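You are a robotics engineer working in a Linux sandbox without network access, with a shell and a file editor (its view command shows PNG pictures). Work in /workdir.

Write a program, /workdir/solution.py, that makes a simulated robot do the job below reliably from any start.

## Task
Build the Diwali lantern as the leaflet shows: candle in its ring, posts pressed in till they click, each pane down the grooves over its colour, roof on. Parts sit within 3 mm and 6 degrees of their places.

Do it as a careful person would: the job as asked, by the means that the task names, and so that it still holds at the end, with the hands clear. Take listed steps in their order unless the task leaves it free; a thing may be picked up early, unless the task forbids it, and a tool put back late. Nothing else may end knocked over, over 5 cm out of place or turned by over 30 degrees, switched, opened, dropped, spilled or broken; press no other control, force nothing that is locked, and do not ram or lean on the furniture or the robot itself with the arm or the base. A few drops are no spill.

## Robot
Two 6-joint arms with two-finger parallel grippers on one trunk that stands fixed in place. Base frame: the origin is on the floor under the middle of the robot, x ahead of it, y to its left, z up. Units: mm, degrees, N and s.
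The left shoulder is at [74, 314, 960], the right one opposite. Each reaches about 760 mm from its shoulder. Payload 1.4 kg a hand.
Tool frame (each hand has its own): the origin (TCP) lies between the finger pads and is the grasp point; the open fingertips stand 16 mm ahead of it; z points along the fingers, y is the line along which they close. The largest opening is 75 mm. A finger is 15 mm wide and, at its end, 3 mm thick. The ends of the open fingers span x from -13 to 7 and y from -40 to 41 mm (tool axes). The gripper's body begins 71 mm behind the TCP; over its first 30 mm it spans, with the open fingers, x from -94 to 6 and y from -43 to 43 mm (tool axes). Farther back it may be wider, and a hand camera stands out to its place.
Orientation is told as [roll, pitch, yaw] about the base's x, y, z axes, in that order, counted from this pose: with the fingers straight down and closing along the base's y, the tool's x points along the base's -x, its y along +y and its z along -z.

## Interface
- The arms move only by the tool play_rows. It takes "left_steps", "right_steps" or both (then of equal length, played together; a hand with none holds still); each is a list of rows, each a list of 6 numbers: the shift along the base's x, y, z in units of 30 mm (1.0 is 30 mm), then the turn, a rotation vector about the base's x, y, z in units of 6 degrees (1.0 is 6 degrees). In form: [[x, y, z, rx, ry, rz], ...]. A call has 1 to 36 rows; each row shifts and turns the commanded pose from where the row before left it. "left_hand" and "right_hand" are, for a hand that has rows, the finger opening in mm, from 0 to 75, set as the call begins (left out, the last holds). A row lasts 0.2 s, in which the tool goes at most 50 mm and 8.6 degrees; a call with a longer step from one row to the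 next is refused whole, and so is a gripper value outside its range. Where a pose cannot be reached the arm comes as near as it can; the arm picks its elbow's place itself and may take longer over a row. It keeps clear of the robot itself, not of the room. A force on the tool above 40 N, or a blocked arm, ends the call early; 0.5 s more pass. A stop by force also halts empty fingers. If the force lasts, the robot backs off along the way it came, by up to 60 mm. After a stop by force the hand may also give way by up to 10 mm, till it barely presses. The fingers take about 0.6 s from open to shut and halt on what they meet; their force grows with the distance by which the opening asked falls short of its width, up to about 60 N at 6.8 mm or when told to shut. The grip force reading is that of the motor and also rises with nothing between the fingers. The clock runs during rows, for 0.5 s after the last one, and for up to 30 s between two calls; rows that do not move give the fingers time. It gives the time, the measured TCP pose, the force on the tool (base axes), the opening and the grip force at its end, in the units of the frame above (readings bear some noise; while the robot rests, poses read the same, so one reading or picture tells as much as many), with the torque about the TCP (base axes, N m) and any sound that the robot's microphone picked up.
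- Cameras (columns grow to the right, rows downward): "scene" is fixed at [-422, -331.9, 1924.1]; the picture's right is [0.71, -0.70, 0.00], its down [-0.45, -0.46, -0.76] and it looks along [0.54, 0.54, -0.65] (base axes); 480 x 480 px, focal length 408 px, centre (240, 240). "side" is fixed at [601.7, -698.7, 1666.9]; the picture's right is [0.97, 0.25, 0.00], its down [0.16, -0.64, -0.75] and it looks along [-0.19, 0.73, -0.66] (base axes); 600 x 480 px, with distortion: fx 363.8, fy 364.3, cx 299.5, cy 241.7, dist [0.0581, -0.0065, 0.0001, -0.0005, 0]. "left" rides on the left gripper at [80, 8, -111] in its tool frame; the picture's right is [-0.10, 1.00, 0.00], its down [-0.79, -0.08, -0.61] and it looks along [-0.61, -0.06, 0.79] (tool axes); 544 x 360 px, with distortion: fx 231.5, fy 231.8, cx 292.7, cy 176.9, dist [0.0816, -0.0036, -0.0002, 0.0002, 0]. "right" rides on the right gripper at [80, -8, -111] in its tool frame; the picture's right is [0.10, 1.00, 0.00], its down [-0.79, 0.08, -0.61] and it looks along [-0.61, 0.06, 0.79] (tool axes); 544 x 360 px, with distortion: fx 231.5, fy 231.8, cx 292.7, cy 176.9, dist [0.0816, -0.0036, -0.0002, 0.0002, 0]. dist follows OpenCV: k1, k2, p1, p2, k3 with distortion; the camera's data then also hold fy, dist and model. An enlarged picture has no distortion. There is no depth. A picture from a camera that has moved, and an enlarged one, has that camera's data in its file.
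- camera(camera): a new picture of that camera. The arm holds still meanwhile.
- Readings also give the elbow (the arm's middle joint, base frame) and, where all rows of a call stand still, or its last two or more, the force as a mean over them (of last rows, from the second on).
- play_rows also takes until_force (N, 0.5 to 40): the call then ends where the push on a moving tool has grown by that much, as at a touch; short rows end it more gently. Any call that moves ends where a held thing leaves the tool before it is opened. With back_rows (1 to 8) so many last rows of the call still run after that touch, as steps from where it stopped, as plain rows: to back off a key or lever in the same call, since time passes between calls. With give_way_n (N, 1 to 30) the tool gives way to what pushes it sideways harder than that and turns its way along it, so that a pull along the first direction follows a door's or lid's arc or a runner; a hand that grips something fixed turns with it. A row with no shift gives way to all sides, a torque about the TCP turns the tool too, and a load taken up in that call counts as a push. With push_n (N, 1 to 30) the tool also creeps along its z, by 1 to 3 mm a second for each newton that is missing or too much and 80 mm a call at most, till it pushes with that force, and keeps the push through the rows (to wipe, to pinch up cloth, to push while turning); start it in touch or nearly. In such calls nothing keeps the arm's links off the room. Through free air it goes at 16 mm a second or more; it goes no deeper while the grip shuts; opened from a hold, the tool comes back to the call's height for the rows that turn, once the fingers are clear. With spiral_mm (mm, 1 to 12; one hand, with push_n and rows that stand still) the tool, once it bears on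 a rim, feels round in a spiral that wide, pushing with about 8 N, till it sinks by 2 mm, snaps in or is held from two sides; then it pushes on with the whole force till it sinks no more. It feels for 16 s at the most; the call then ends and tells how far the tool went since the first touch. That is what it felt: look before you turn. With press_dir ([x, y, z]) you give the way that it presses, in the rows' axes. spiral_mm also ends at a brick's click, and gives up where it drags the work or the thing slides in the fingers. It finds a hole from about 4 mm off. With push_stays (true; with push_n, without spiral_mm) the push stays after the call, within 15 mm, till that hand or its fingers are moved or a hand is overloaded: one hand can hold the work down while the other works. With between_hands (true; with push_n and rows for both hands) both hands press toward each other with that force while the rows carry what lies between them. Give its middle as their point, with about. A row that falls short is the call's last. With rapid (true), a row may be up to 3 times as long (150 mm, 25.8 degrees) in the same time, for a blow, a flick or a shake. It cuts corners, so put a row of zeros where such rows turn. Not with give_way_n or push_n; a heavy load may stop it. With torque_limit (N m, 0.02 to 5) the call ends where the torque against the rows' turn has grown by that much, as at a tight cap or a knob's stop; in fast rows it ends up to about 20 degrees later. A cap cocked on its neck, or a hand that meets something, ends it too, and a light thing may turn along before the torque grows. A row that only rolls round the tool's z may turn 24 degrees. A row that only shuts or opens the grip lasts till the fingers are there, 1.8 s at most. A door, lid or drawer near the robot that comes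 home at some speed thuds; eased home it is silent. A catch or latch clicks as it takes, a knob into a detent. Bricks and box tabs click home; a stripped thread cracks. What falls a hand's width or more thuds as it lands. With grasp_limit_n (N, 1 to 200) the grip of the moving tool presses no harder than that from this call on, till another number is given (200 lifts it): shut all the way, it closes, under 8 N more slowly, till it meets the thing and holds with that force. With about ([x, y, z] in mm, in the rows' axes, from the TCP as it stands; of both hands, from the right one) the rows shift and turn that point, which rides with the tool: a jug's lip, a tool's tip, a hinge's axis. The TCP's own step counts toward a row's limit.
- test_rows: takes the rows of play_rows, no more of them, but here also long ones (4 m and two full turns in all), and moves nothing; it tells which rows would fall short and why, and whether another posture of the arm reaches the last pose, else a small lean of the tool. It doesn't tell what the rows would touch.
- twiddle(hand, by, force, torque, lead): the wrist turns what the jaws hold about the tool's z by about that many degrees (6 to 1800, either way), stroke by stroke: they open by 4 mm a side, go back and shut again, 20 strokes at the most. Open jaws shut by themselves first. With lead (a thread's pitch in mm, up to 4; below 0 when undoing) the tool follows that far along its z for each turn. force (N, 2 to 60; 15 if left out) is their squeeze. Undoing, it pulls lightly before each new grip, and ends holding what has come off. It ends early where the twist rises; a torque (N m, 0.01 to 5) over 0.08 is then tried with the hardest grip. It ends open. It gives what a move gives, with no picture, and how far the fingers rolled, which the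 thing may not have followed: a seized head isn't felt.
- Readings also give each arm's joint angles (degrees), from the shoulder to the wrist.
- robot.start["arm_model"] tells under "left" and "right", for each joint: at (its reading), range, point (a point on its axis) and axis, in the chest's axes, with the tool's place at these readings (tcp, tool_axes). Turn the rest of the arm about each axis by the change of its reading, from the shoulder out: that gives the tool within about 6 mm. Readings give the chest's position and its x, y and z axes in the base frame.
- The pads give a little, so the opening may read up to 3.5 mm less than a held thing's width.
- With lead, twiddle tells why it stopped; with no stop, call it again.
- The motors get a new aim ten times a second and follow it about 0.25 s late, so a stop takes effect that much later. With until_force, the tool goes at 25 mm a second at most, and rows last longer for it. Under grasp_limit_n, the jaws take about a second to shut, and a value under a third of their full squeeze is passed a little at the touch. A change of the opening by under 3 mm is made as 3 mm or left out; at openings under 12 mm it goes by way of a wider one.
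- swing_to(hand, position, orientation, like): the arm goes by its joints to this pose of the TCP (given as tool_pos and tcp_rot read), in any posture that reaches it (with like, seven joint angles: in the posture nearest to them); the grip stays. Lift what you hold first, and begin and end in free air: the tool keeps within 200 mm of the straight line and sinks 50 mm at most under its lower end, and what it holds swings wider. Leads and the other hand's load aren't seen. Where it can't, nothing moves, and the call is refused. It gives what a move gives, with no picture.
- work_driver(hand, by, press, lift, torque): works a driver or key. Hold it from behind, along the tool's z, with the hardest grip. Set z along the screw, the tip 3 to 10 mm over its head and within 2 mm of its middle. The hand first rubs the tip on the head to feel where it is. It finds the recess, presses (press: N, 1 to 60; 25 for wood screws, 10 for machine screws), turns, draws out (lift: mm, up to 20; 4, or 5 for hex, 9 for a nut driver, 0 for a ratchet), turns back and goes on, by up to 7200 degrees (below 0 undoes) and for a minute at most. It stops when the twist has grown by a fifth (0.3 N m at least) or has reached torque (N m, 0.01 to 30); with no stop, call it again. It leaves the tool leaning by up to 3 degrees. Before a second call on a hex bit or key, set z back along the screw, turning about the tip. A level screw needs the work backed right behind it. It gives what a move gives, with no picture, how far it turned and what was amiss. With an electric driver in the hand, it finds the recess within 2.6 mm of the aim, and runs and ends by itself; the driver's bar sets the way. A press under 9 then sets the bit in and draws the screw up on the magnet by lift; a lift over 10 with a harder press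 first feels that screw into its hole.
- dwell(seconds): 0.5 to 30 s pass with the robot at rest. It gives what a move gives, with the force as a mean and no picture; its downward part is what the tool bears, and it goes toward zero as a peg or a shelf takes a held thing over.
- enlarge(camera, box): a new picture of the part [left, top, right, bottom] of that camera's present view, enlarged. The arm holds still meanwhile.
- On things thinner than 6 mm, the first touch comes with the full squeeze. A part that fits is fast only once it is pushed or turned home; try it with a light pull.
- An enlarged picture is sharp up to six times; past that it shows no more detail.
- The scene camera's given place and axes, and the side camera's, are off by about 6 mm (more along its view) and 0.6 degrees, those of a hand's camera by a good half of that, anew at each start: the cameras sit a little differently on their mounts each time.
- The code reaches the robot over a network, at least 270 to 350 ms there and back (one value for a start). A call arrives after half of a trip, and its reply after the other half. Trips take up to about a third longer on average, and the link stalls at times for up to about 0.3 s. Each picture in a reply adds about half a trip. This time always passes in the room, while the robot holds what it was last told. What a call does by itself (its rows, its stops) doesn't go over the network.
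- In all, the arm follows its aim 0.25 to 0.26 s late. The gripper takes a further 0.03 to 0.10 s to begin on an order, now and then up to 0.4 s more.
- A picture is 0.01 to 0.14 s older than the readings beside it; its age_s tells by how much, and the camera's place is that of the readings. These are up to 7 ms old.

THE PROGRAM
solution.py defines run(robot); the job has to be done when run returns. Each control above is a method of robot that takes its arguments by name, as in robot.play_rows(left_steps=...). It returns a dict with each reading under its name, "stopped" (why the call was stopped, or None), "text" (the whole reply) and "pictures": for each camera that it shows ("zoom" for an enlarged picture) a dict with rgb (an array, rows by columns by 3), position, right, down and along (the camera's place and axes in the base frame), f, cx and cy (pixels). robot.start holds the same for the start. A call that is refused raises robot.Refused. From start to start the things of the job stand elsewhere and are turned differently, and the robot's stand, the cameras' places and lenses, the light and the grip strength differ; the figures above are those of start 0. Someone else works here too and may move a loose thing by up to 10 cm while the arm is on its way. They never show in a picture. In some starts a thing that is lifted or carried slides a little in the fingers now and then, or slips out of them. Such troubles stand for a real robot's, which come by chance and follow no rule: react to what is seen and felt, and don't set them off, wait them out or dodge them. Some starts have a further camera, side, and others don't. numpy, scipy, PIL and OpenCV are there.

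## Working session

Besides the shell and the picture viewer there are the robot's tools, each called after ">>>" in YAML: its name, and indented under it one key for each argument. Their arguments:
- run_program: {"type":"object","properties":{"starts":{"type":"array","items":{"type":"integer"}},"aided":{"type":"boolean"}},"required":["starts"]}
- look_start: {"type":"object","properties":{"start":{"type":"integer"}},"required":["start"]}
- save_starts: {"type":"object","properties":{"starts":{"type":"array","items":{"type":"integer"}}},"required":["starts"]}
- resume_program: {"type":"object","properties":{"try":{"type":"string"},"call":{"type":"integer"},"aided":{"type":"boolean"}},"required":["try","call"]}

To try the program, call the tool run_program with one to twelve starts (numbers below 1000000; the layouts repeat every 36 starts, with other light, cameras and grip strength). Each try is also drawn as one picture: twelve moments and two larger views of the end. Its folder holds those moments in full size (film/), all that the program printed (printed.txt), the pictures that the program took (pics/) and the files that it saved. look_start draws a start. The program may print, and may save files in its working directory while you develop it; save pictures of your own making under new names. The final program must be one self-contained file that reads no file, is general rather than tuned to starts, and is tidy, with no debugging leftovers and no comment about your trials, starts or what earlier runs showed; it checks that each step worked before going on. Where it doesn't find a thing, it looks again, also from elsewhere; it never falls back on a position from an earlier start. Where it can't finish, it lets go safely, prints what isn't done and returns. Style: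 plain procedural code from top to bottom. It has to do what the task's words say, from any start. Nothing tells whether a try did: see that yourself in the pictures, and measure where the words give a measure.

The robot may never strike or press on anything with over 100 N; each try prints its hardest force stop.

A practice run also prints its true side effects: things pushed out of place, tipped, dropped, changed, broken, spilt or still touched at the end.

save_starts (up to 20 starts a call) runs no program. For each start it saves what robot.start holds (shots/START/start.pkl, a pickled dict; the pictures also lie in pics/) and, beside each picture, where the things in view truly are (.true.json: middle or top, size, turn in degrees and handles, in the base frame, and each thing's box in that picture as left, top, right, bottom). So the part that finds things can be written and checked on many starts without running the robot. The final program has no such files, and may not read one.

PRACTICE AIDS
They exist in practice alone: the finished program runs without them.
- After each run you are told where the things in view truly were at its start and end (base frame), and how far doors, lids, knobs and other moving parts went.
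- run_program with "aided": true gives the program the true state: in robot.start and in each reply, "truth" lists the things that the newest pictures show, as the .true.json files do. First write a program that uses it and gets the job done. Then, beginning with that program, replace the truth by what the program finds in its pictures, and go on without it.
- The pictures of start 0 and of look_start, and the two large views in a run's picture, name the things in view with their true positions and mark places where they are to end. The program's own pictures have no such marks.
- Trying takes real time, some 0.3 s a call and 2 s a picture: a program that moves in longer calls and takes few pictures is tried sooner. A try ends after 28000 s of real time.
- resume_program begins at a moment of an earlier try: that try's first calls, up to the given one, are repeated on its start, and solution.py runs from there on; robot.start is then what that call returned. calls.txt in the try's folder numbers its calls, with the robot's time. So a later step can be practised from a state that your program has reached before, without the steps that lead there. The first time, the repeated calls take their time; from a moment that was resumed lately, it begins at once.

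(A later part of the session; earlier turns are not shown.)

View /workdir/v/a.png

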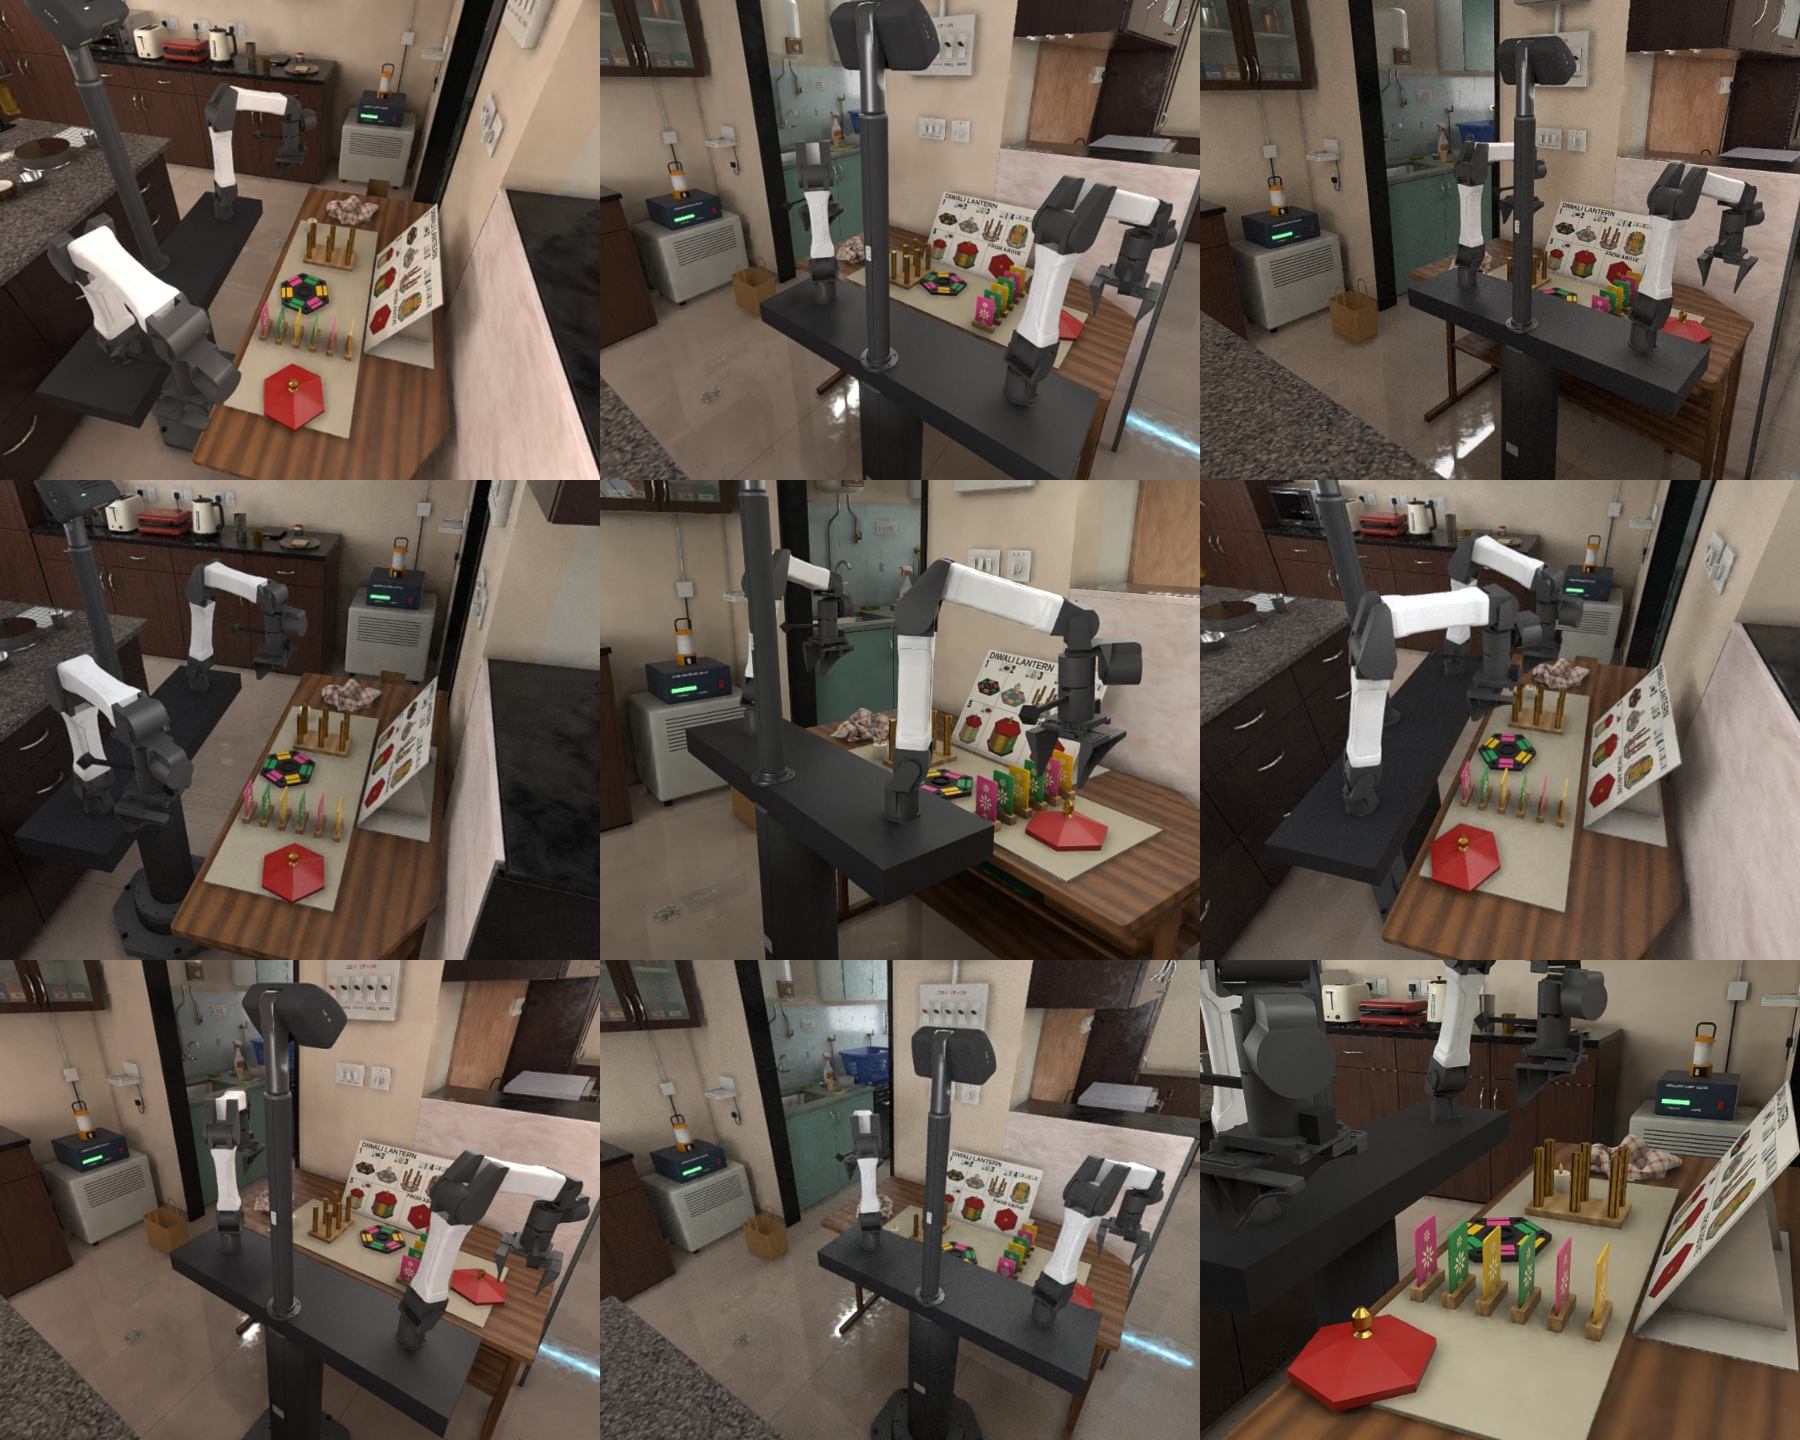

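View /workdir/v/b.png

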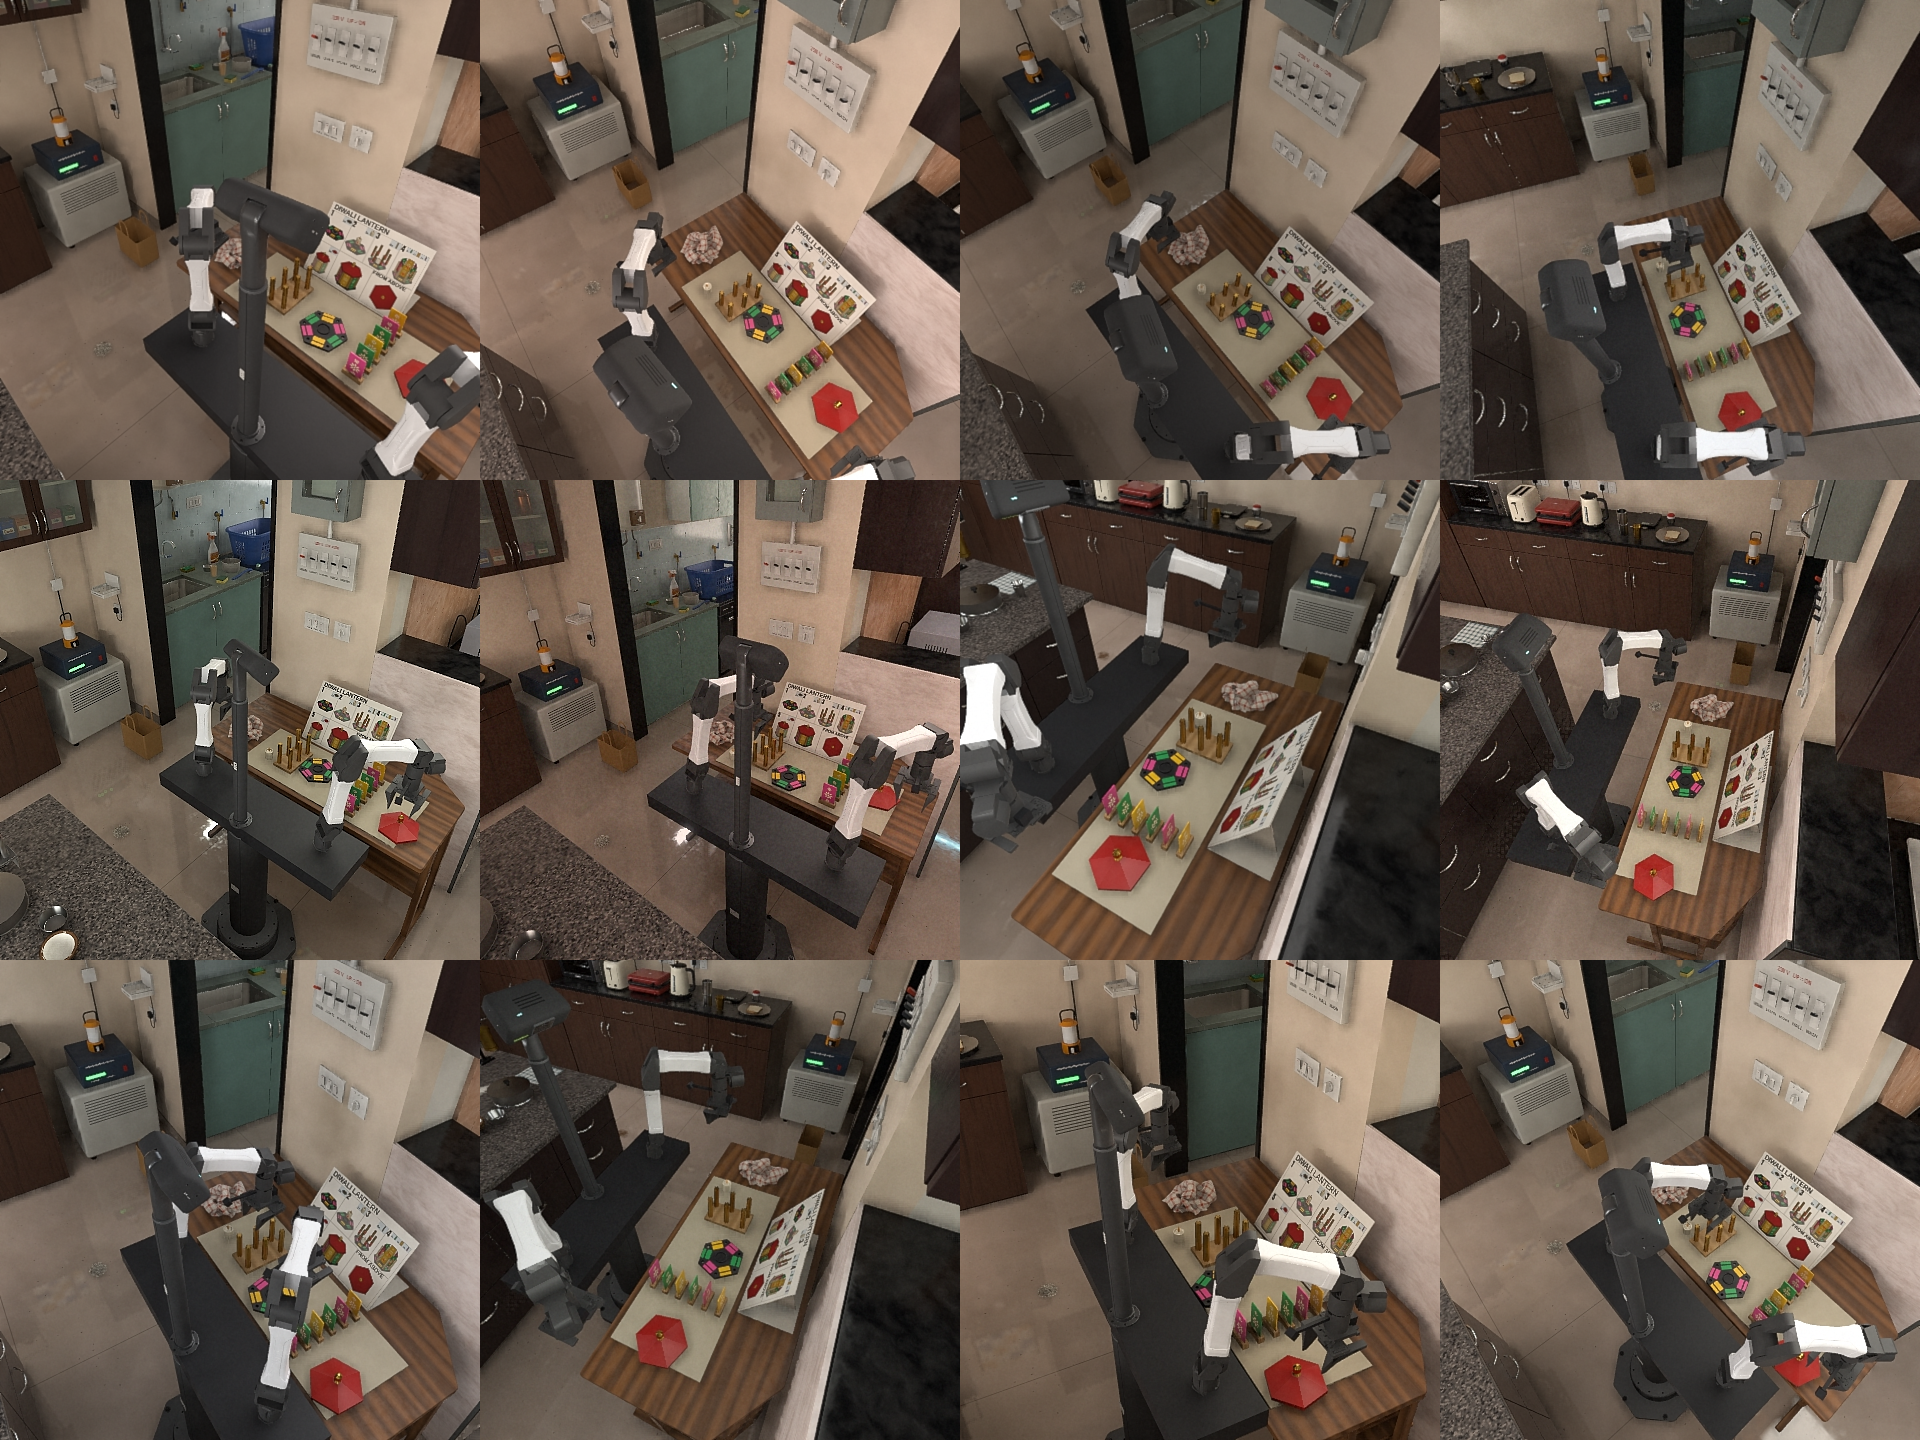

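```bash
cd /workdir; cat > lib0.py <<'EOF'
import numpy as np, cv2, pickle, time
from scipy.spatial.transform import Rotation as Rot
R0=np.diag([-1.,1,-1])
def rot(rpy): return Rot.from_euler('xyz',rpy,degrees=True).as_matrix()@R0
S={}
def note(r):
    for k in r:
        if k.startswith('left_') or k.startswith('right_') or k=='time_s': S[k]=r[k]
    return r
def pose(h): return np.array(S[h+'_tool_pos'],float), rot(S[h+'_tcp_rot'])
def go(robot,h,p,rpy,step=25,**kw):
    p0,Ra=pose(h); d=np.array(p,float)-p0; w=Rot.from_matrix(rot(rpy)@Ra.T).as_rotvec(degrees=True)
    n=int(max(1,np.ceil(np.linalg.norm(d)/step),np.ceil(np.linalg.norm(w)/7)))
    rows=[list(d/n/30)+list(w/n/6)]*n
    r=note(robot.play_rows(**{h+'_steps':rows},**kw))
    print('go',h,p,rpy,'->',r[h+'_tool_pos'],r[h+'_tcp_rot'],r[h+'_ft_force'],r['stopped'],r['time_s'],list(r.get('pictures',{})))
    return r
EOF
cat lib0.py > solution.py; cat >> solution.py <<'EOF'
def run(robot):
    note(robot.start)
    print(robot.start.keys())
    r=robot.enlarge(camera='scene',box=[310,195,440,325]); print(r['text'])
    print({k:v for k,v in r['pictures']['zoom'].items() if k!='rgb'}, r['pictures']['zoom']['rgb'].shape)
    r=go(robot,'left',[400,150,1020],[0,0,0]); print(r['text'])
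    r=go(robot,'left',[400,150,1020],[0,0,0])
    r=robot.camera(camera='left'); print(r['text'])
    r=go(robot,'left',[450,100,1020],[0,-50,0])
    r=robot.camera(camera='left')
    r=go(robot,'left',[400,85,900],[0,0,0])
    r=robot.camera(camera='left')
    r=robot.enlarge(camera='left',box=[170,20,420,200]); print(r['text'])
    print({k:v for k,v in r['pictures']['zoom'].items() if k!='rgb'}, r['pictures']['zoom']['rgb'].shape)
    r=go(robot,'left',[400,250,950],[0,0,0])
    r=go(robot,'left',[400,250,910],[0,0,0])
    r=robot.camera(camera='left')
    r=robot.enlarge(camera='left',box=[220,60,380,220])
    r=go(robot,'left',[300,450,970],[0,0,0])
    r=go(robot,'right',[350,-86,950],[0,0,0])
    r=robot.camera(camera='right')
    r=go(robot,'right',[450,-86,910],[0,0,80])
    r=robot.camera(camera='right')
    r=robot.enlarge(camera='right',box=[200,60,380,240])
    r=go(robot,'right',[450,-256,900],[0,0,0])
    r=robot.camera(camera='right')
    r=robot.enlarge(camera='right',box=[170,20,420,240])
EOF
```

```text
(no output)
```

>>> run_program:
  starts: [0]
  aided: true

```text
start 0: the program ran to its end; ended at 32 s after 22 calls; force stops 0; side effects: none; picture: runs/003_start0/film.png
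truly, at the start (base frame, mm): lantern base middle [423.0, 85.0, 764.0], turned -102.0 degrees; battery candle middle [369.0, 431.0, 784.0], turned 135.0 degrees; pink lantern pane middle [346.0, -86.0, 807.0], turned -90.0 degrees; yellow lantern pane middle [446.0, -86.0, 807.0], turned -90.0 degrees; green lantern pane middle [496.0, -86.0, 807.0], turned -90.0 degrees; pink lantern pane middle [546.0, -86.0, 807.0], turned -90.0 degrees; yellow lantern pane middle [596.0, -86.0, 807.0], turned -90.0 degrees; green lantern pane middle [396.0, -86.0, 807.0], turned -90.0 degrees; lantern roof middle [478.0, -256.0, 790.0], turned -103.0 degrees; lantern post middle [401.0, 249.0, 818.0], turned -90.0 degrees; lantern post middle [471.0, 249.0, 818.0], turned -90.0 degrees; lantern post middle [541.0, 249.0, 818.0], turned -90.0 degrees; lantern post middle [401.0, 309.0, 818.0], turned -90.0 degrees; lantern post middle [471.0, 309.0, 818.0], turned -90.0 degrees; lantern post middle [541.0, 309.0, 818.0], turned -90.0 degrees; teacloth middle [495.0, 583.0, 768.0], its own corners [[462.0, 568.0, 745.0], [531.0, 512.0, 746.0], [575.0, 652.0, 746.0], [405.0, 635.0, 746.0]], 29% lying open
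truly, at the end (base frame, mm): lantern base middle [423.0, 85.0, 764.0], turned -102.0 degrees; battery candle middle [369.0, 431.0, 784.0], turned 135.0 degrees; pink lantern pane middle [346.0, -86.0, 807.0], turned -90.0 degrees; yellow lantern pane middle [446.0, -86.0, 807.0], turned -90.0 degrees; green lantern pane middle [496.0, -86.0, 807.0], turned -90.0 degrees; pink lantern pane middle [546.0, -86.0, 807.0], turned -90.0 degrees; yellow lantern pane middle [596.0, -86.0, 807.0], turned -90.0 degrees; green lantern pane middle [396.0, -86.0, 807.0], turned -90.0 degrees; lantern roof middle [478.0, -256.0, 790.0], turned -103.0 degrees; lantern post middle [401.0, 249.0, 818.0], turned -90.0 degrees; lantern post middle [471.0, 249.0, 818.0], turned -90.0 degrees; lantern post middle [541.0, 249.0, 818.0], turned -90.0 degrees; lantern post middle [401.0, 309.0, 818.0], turned -90.0 degrees; lantern post middle [471.0, 309.0, 818.0], turned -90.0 degrees; lantern post middle [541.0, 309.0, 818.0], turned -90.0 degrees; teacloth middle [495.0, 583.0, 768.0], its own corners [[462.0, 568.0, 745.0], [531.0, 512.0, 746.0], [575.0, 652.0, 746.0], [405.0, 635.0, 746.0]], 29% lying open
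y([-422. , -331.9, 1924.1]), 'right': array([ 0.7113, -0.7029,  0.    ]), 'down': array([-0.454 , -0.4595, -0.7634]), 'along': array([ 0.5366,  0.543 , -0.646 ]), 'f': 1505.1, 'cx': -258.5, 'cy': 166.2, 'age_s': 0.078} (480, 480, 3)
go left [400, 150, 1020] [0, 0, 0] -> [376.3, 194.2, 1012.8] [-0.5, -0.5, -0.3] [-2.0, 0.7, -1.6] None 4.2 []
time_s: 4.2
left_tool_pos: [376.3, 194.2, 1012.8]
left_tcp_rot: [-0.5, -0.5, -0.3]
left_ft_force: [-2.0, 0.7, -1.6]
left_moment: [-0.11, 0.02, 0.0]
left_grip_width: 75.0
left_grasp_force: 0.1
left_joint angles: [16.2, 23.7, 0.0, 68.3, 87.5, 89.6, 15.9]
left_elbow: [181.1, 264.8, 1202.0]
left hand out of reach, approached as far as the arm can: row 15 (row 15: joint 4 at its end (1 is at the shoulder); short by 25.0 mm and 0.0 degrees)
right_tool_pos: [291.6, -420.6, 970.9]
right_tcp_rot: [-0.3, 0.5, -0.2]
right_ft_force: [-0.1, -0.4, -0.1]
right_moment: [0.02, 0.01, -0.05]
right_grip_width: 75.0
right_grasp_force: 0.0
right_joint angles: [-23.4, 6.6, 0.0, 99.8, 74.0, 90.5, -23.2]
right_elbow: [106.0, -320.0, 1221.9]
left joints allow a turn about the tool's z of: [140.0, -100.0]
chest position: [0.1, 0.0, 960.0]
chest axes: [[1.0, 0.0, 0.0], [0.0, 1.0, 0.0], [0.0, 0.0, 1.0]]
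go left [400, 150, 1020] [0, 0, 0] -> [380.6, 186.6, 1011.5] [-0.7, -0.7, 0.0] [2.0, -0.5, 0.9] None 5.3 []
taken
go left [450, 100, 1020] [0, -50, 0] -> [450.5, 100.6, 1016.3] [0.1, -49.0, 0.4] [2.1, -1.3, 0.9] None 8.3 []
go left [400, 85, 900] [0, 0, 0] -> [398.1, 85.0, 906.2] [0.6, -1.3, -0.2] [-3.6, 2.1, -1.0] None 11.2 []
2.05 times; it has an f, cx and cy of its own
{'position': array([ 314.5,   92.5, 1014.8]), 'right': array([0.1023, 0.9947, 0.0118]), 'down': array([ 0.7727, -0.0869,  0.6288]), 'along': array([ 0.6265, -0.0552, -0.7775]), 'f': 475.6, 'cx': 267.6, 'cy': 311.0, 'age_s': 0.018} (358, 544, 3)
go left [400, 250, 950] [0, 0, 0] -> [402.6, 251.1, 944.4] [0.1, 0.6, 0.3] [-0.5, -1.2, -1.4] None 14.4 []
go left [400, 250, 910] [0, 0, 0] -> [400.0, 251.0, 911.5] [-0.2, 0.2, 0.0] [1.7, -0.8, 0.9] None 15.6 []
go left [300, 450, 970] [0, 0, 0] -> [298.0, 449.4, 966.4] [-0.3, 0.5, 0.1] [0.1, -0.7, -0.2] None 19.4 []
go right [350, -86, 950] [0, 0, 0] -> [349.1, -85.9, 951.8] [0.6, 0.0, 0.1] [-3.4, -1.7, -0.4] None 23.1 []
go right [450, -86, 910] [0, 0, 80] -> [450.8, -86.1, 910.8] [-0.6, -0.3, 79.5] [-4.8, -2.5, -1.2] None 26.9 []
go right [450, -256, 900] [0, 0, 0] -> [449.8, -256.7, 892.7] [-0.3, 1.1, 0.8] [2.4, 0.7, 0.2] None 31.0 []
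```

```bash
cd /workdir; ls runs/003_start0 runs/003_start0/*/; cat runs/003_start0/calls.txt | cut -c1-200 | head; cat > mont.py <<'EOF'
import sys
from PIL import Image, ImageDraw
out=sys.argv[1]; cols=int(sys.argv[2]); sc=float(sys.argv[3]); fs=sys.argv[4:]
ims=[Image.open(f).convert('RGB') for f in fs]
ims=[i.resize((int(i.width*sc),int(i.height*sc)),Image.LANCZOS) for i in ims]
w=max(i.width for i in ims); h=max(i.height for i in ims)
W=Image.new('RGB',(w*cols,h*((len(ims)+cols-1)//cols)))
for k,i in enumerate(ims):
    W.paste(i,((k%cols)*w,(k//cols)*h)); ImageDraw.Draw(W).text(((k%cols)*w+3,(k//cols)*h+3),fs[k].split('/')[-1],fill=(0,255,255))
W.save(out)
EOF
python3 mont.py v/a.png 3 1.1 runs/003_start0/pics/*.png
```

```text
runs/003_start0:
calls.txt
film
film.png
pics
printed.txt
solution.py

runs/003_start0/film/:
00_0s.png
01_5s.png
02_5s.png
03_11s.png
04_11s.png
05_16s.png
06_16s.png
07_23s.png
08_23s.png
09_31s.png
10_31s.png
11_32s.png

runs/003_start0/pics/:
000_left.json
000_left.png
000_right.json
000_right.png
000_scene.json
000_scene.png
000_side.json
000_side.png
001_zoom.json
001_zoom.png
005_left.json
005_left.png
007_left.json
007_left.png
010_left.json
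010_left.png
011_zoom.json
011_zoom.png
014_left.json
014_left.png
015_zoom.json
015_zoom.png
020_right.json
020_right.png
022_right.json
022_right.png
023_zoom.json
023_zoom.png
026_right.json
026_right.png
027_zoom.json
027_zoom.png
1 0.2 s enlarge
2 4.2 s play_rows
3 5.3 s play_rows
4 5.7 s camera
5 8.3 s play_rows
6 8.6 s camera
7 11.2 s play_rows
8 11.4 s camera
9 11.9 s enlarge
10 14.4 s play_rows
```

View /workdir/v/a.png

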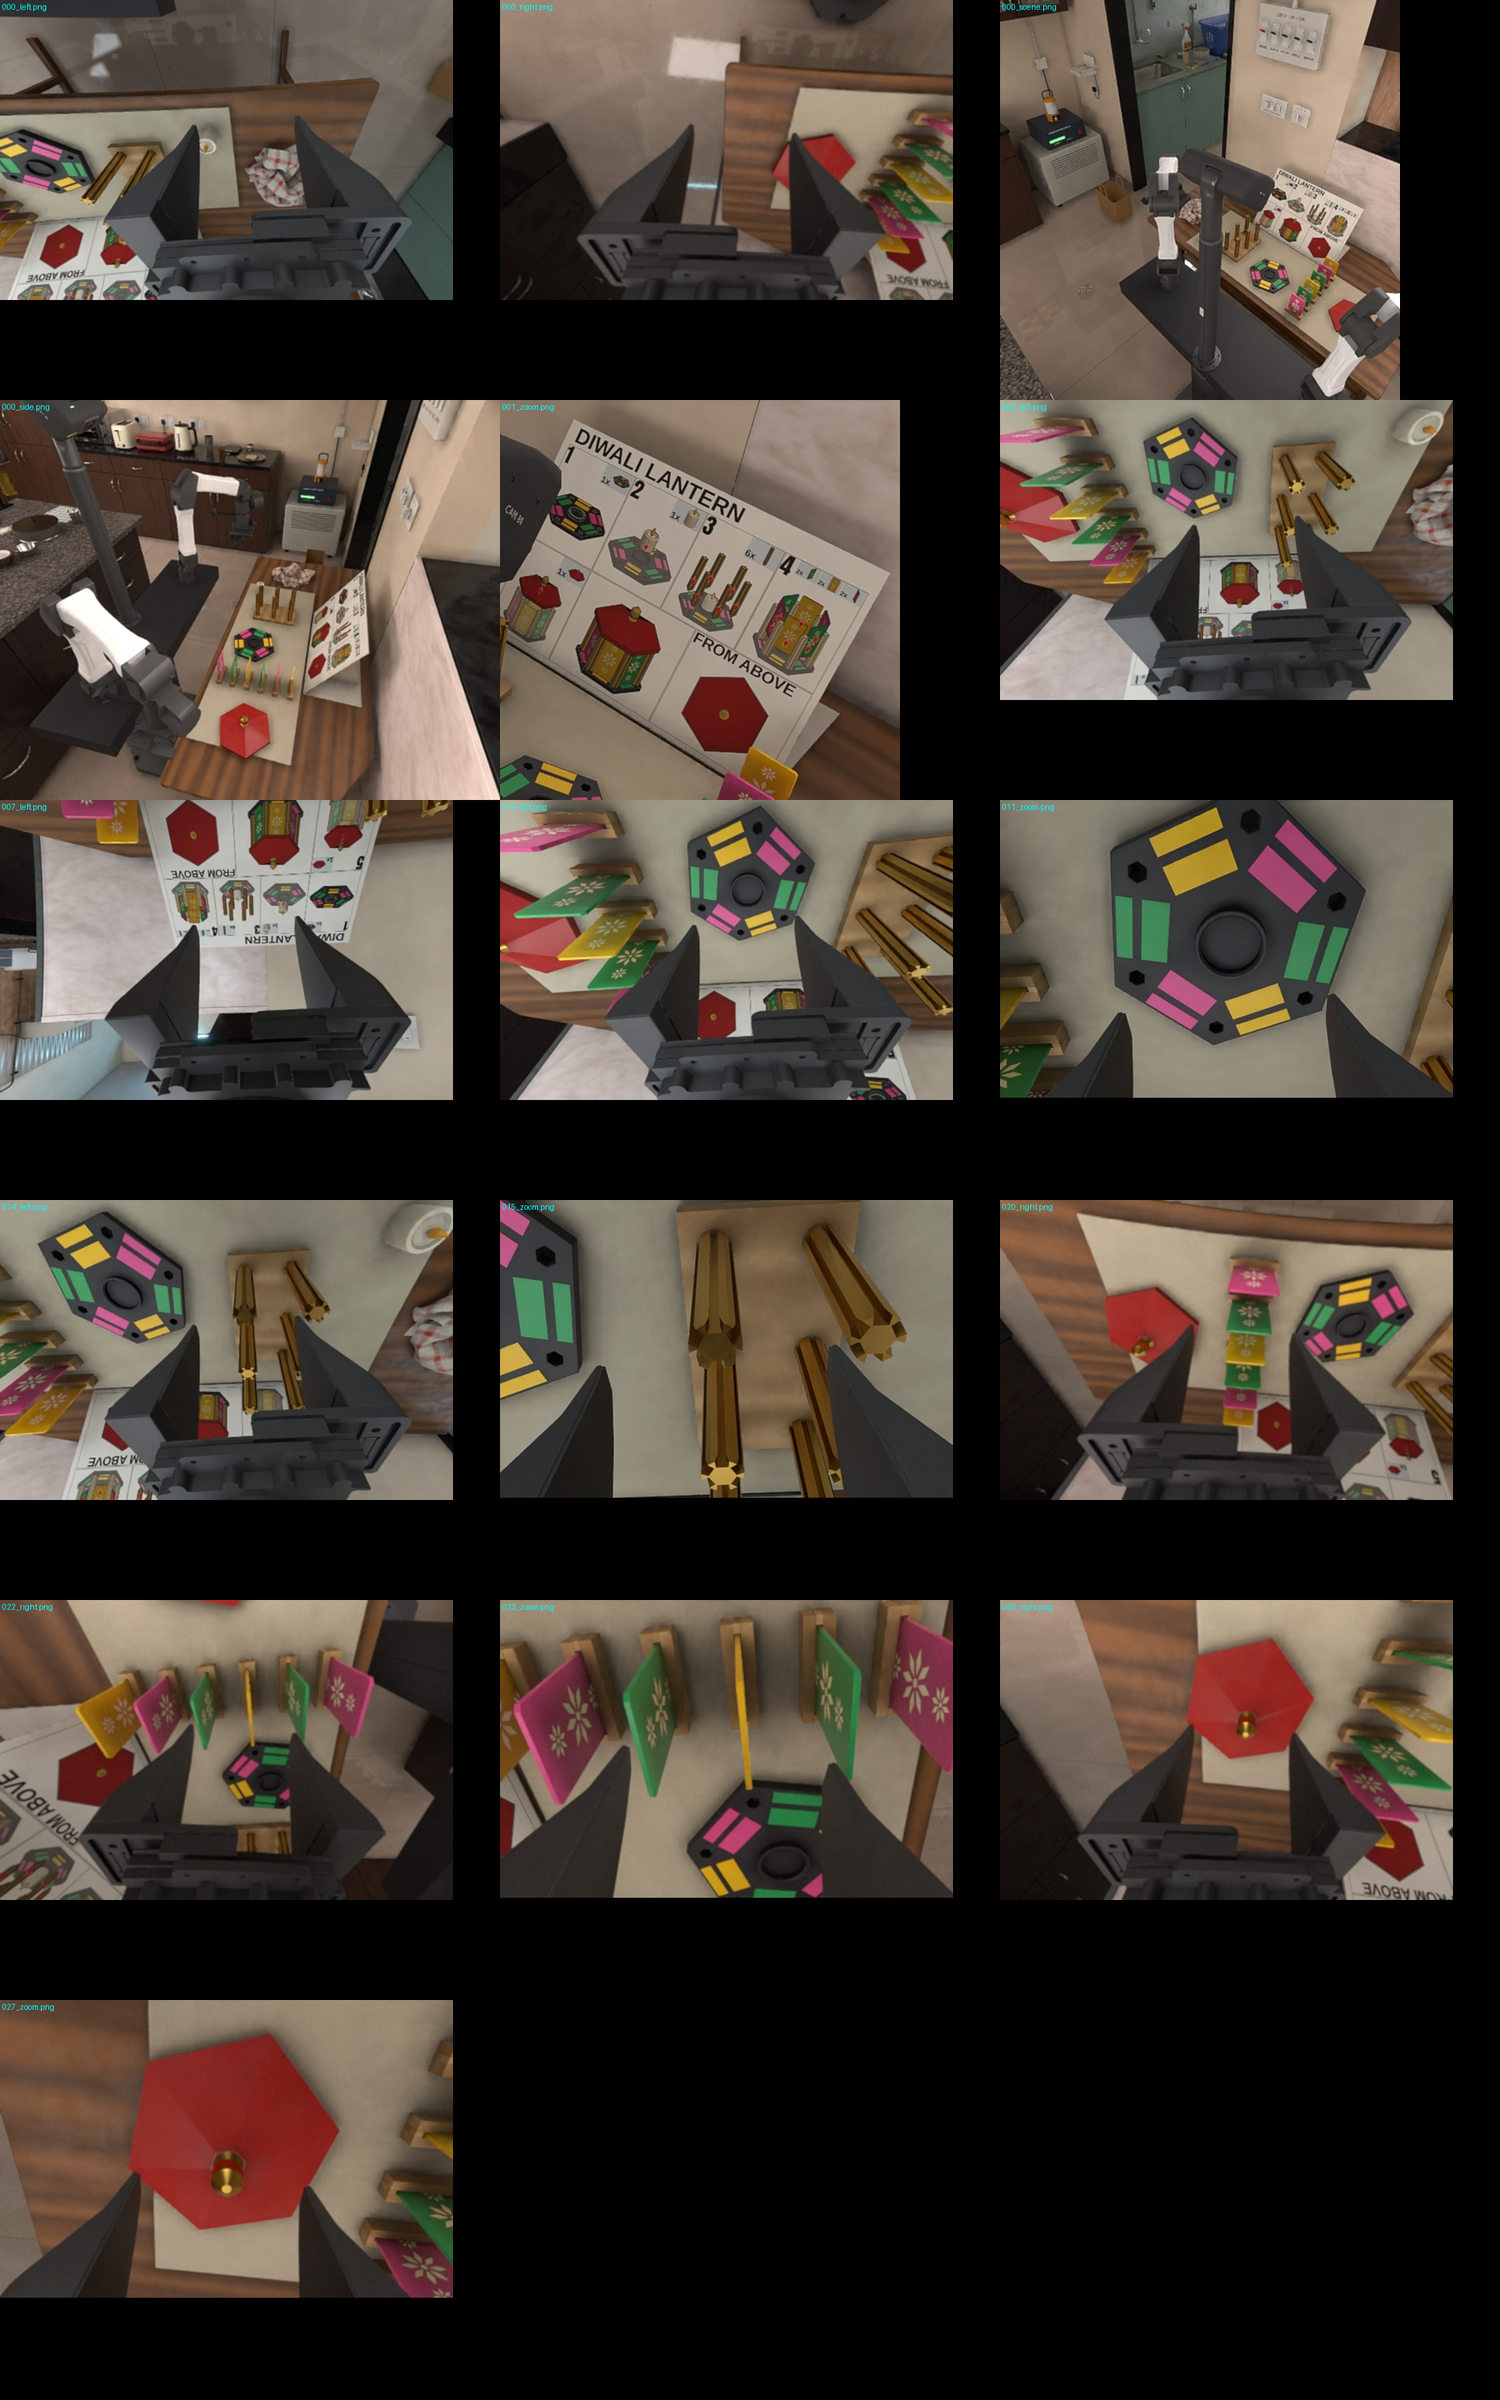

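```bash
cd /workdir; cat >> lib0.py <<'EOF'
PICS=[]
def keep(r,tag):
    for c,p in r['pictures'].items():
        PICS.append(dict(tag=tag,cam=c,pic=p,S=dict(S),truth=r.get('truth')))
    pickle.dump(PICS,open('pics.pkl','wb'))
    return r
def zoom_at(robot,cam,P,half,tag=''):
    p=robot.camera(camera=cam); keep(p,tag); p=p['pictures'][cam]
    d=np.array(P,float)-p['position']; z=d@p['along']
    u=p['cx']+p['f']*(d@p['right'])/z; v=p['cy']+p['f']*(d@p['down'])/z
    H,W=p['rgb'].shape[:2]
    u=np.clip(u,half*1.5,W-half*1.5); v=np.clip(v,half,H-half)
    return keep(robot.enlarge(camera=cam,box=[int(u-half*1.5),int(v-half),int(u+half*1.5),int(v+half)]),tag)
EOF
cat lib0.py > solution.py; cat >> solution.py <<'EOF'
def run(robot):
    note(robot.start)
    r=go(robot,'left',[430,100,1000],[0,-35,0])
    zoom_at(robot,'left',[700,20,950],40)
    zoom_at(robot,'left',[700,130,950],40)
    zoom_at(robot,'left',[660,240,820],40)
    r=go(robot,'left',[400,85,830],[0,0,0])
    zoom_at(robot,'left',[423,85,765],80)
    zoom_at(robot,'left',[355,100,765],30)
    r=go(robot,'left',[400,85,940],[0,0,0])
    r=go(robot,'left',[400,249,940],[0,0,0])
    r=go(robot,'left',[395,249,900],[0,0,0],left_hand=45)
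    zoom_at(robot,'left',[401,249,879],30)
    zoom_at(robot,'left',[401,249,775],30)
    r=go(robot,'left',[401,249,860],[0,0,0],step=10)
    keep(robot.camera(camera='left'),'')
    r=note(robot.play_rows(left_steps=[[0]*6]*3,left_hand=0)); print(r['text'])
    keep(robot.camera(camera='left'),'')
    r=go(robot,'left',[401,249,920],[0,0,0],step=8)
    r=go(robot,'left',[380,100,940],[0,0,0])
    zoom_at(robot,'left',[380,100,880],60)
    r=go(robot,'right',[380,-60,950],[0,0,0])
    r=go(robot,'right',[360,-30,930],[0,-25,80])
    zoom_at(robot,'right',[380,100,880],60)
    zoom_at(robot,'right',[380,100,840],30)
EOF
```

```text
(no output)
```

>>> run_program:
  starts: [0]
  aided: true

```text
start 0: the program ran to its end; ended at 39 s after 33 calls; force stops 0; side effects: kandil post is still touched; picture: runs/004_start0/film.png
truly, at the start (base frame, mm): lantern base middle [423.0, 85.0, 764.0], turned -102.0 degrees; battery candle middle [369.0, 431.0, 784.0], turned 135.0 degrees; pink lantern pane middle [346.0, -86.0, 807.0], turned -90.0 degrees; yellow lantern pane middle [446.0, -86.0, 807.0], turned -90.0 degrees; green lantern pane middle [496.0, -86.0, 807.0], turned -90.0 degrees; pink lantern pane middle [546.0, -86.0, 807.0], turned -90.0 degrees; yellow lantern pane middle [596.0, -86.0, 807.0], turned -90.0 degrees; green lantern pane middle [396.0, -86.0, 807.0], turned -90.0 degrees; lantern roof middle [478.0, -256.0, 790.0], turned -103.0 degrees; lantern post middle [401.0, 249.0, 818.0], turned -90.0 degrees; lantern post middle [471.0, 249.0, 818.0], turned -90.0 degrees; lantern post middle [541.0, 249.0, 818.0], turned -90.0 degrees; lantern post middle [401.0, 309.0, 818.0], turned -90.0 degrees; lantern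 post middle [471.0, 309.0, 818.0], turned -90.0 degrees; lantern post middle [541.0, 309.0, 818.0], turned -90.0 degrees; teacloth middle [495.0, 583.0, 768.0], its own corners [[462.0, 568.0, 745.0], [531.0, 512.0, 746.0], [575.0, 652.0, 746.0], [405.0, 635.0, 746.0]], 29% lying open
truly, at the end (base frame, mm): lantern base middle [423.0, 85.0, 764.0], turned -102.0 degrees; battery candle middle [369.0, 431.0, 784.0], turned 135.0 degrees; pink lantern pane middle [346.0, -86.0, 807.0], turned -90.0 degrees; yellow lantern pane middle [446.0, -86.0, 807.0], turned -90.0 degrees; green lantern pane middle [496.0, -86.0, 807.0], turned -90.0 degrees; pink lantern pane middle [546.0, -86.0, 807.0], turned -90.0 degrees; yellow lantern pane middle [596.0, -86.0, 807.0], turned -90.0 degrees; green lantern pane middle [396.0, -86.0, 807.0], turned -90.0 degrees; lantern roof middle [478.0, -256.0, 790.0], turned -103.0 degrees; lantern post middle [381.0, 98.0, 871.0], turned -95.0 degrees; lantern post middle [471.0, 249.0, 818.0], turned -90.0 degrees; lantern post middle [541.0, 249.0, 818.0], turned -90.0 degrees; lantern post middle [401.0, 309.0, 818.0], turned -90.0 degrees; lantern post middle [471.0, 309.0, 818.0], turned -90.0 degrees; lantern post middle [541.0, 309.0, 818.0], turned -90.0 degrees; cream parts board middle [471.0, 79.0, 759.0], turned -90.0 degrees
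go left [430, 100, 1000] [0, -35, 0] -> [425.8, 100.8, 998.2] [0.1, -34.5, -0.3] [0.6, 0.0, 0.0] None 4.5 []
go left [400, 85, 830] [0, 0, 0] -> [402.4, 83.6, 833.0] [0.3, -1.0, 0.2] [-1.4, 0.6, 0.0] None 9.7 []
go left [400, 85, 940] [0, 0, 0] -> [398.8, 85.4, 930.2] [0.8, 1.2, 0.3] [-0.4, 0.5, -1.3] None 13.8 []
go left [400, 249, 940] [0, 0, 0] -> [401.9, 248.2, 944.2] [-0.3, 0.0, 0.0] [3.8, -0.3, 0.6] None 16.1 []
go left [395, 249, 900] [0, 0, 0] -> [395.5, 249.3, 901.9] [-0.5, -0.4, 0.0] [-1.2, 0.3, -0.8] None 17.5 []
go left [401, 249, 860] [0, 0, 0] -> [402.4, 247.9, 866.8] [-0.6, -1.0, 0.0] [0.0, -0.5, 1.0] None 21.3 []
time_s: 23.5
left_tool_pos: [402.1, 248.5, 865.8]
left_tcp_rot: [-0.2, -0.8, -0.2]
left_ft_force: [-0.6, -0.6, 0.7]
left_mean force: [-0.18, 0.14, 0.48]
left_moment: [0.01, 0.01, 0.04]
left_grip_width: 19.6
left_grasp_force: 60.2
left_joint angles: [7.6, 29.1, 0.0, 94.2, 55.9, 89.9, 7.4]
left_elbow: [207.2, 280.1, 1190.9]
right_tool_pos: [291.6, -420.5, 970.9]
right_tcp_rot: [-0.3, 0.5, -0.2]
right_ft_force: [1.2, 0.5, -0.1]
right_mean force: [-0.02, -0.03, -0.15]
right_moment: [0.02, 0.02, 0.0]
right_grip_width: 75.0
right_grasp_force: 0.1
right_joint angles: [-23.4, 6.6, 0.0, 99.8, 74.0, 90.5, -23.2]
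right_elbow: [106.0, -320.0, 1221.9]
left joints allow a turn about the tool's z of: [130.0, -110.0]
chest position: [0.1, 0.0, 960.0]
chest axes: [[1.0, 0.0, 0.0], [0.0, 1.0, 0.0], [0.0, 0.0, 1.0]]
go left [401, 249, 920] [0, 0, 0] -> [397.3, 249.1, 909.2] [0.2, 1.5, -0.2] [-0.4, -0.5, -2.0] None 26.2 []
go left [380, 100, 940] [0, 0, 0] -> [381.9, 101.6, 947.0] [-0.4, -0.9, 0.0] [0.2, -0.4, -0.2] None 28.5 []
go right [380, -60, 950] [0, 0, 0] -> [380.6, -60.4, 953.0] [0.5, -0.2, 0.1] [1.1, 1.0, 1.3] None 33.7 []
go right [360, -30, 930] [0, -25, 80] -> [360.9, -31.6, 924.0] [-0.2, -23.9, 79.1] [2.0, 1.9, 0.7] None 36.9 []
```

```bash
cd /workdir; python3 mont.py v/a.png 3 1.15 runs/004_start0/pics/*zoom.png runs/004_start0/pics/02[0-4]_left.png; ls runs/004_start0/pics/ | grep png | tr '\n' ' '
```

```text
000_left.png 000_right.png 000_scene.png 000_side.png 002_left.png 004_zoom.png 005_left.png 006_zoom.png 007_left.png 008_zoom.png 010_left.png 012_zoom.png 013_left.png 014_zoom.png 019_left.png 020_zoom.png 021_left.png 022_zoom.png 025_left.png 027_left.png 031_left.png 032_zoom.png 036_right.png 037_zoom.png 038_right.png 039_zoom.png 
```

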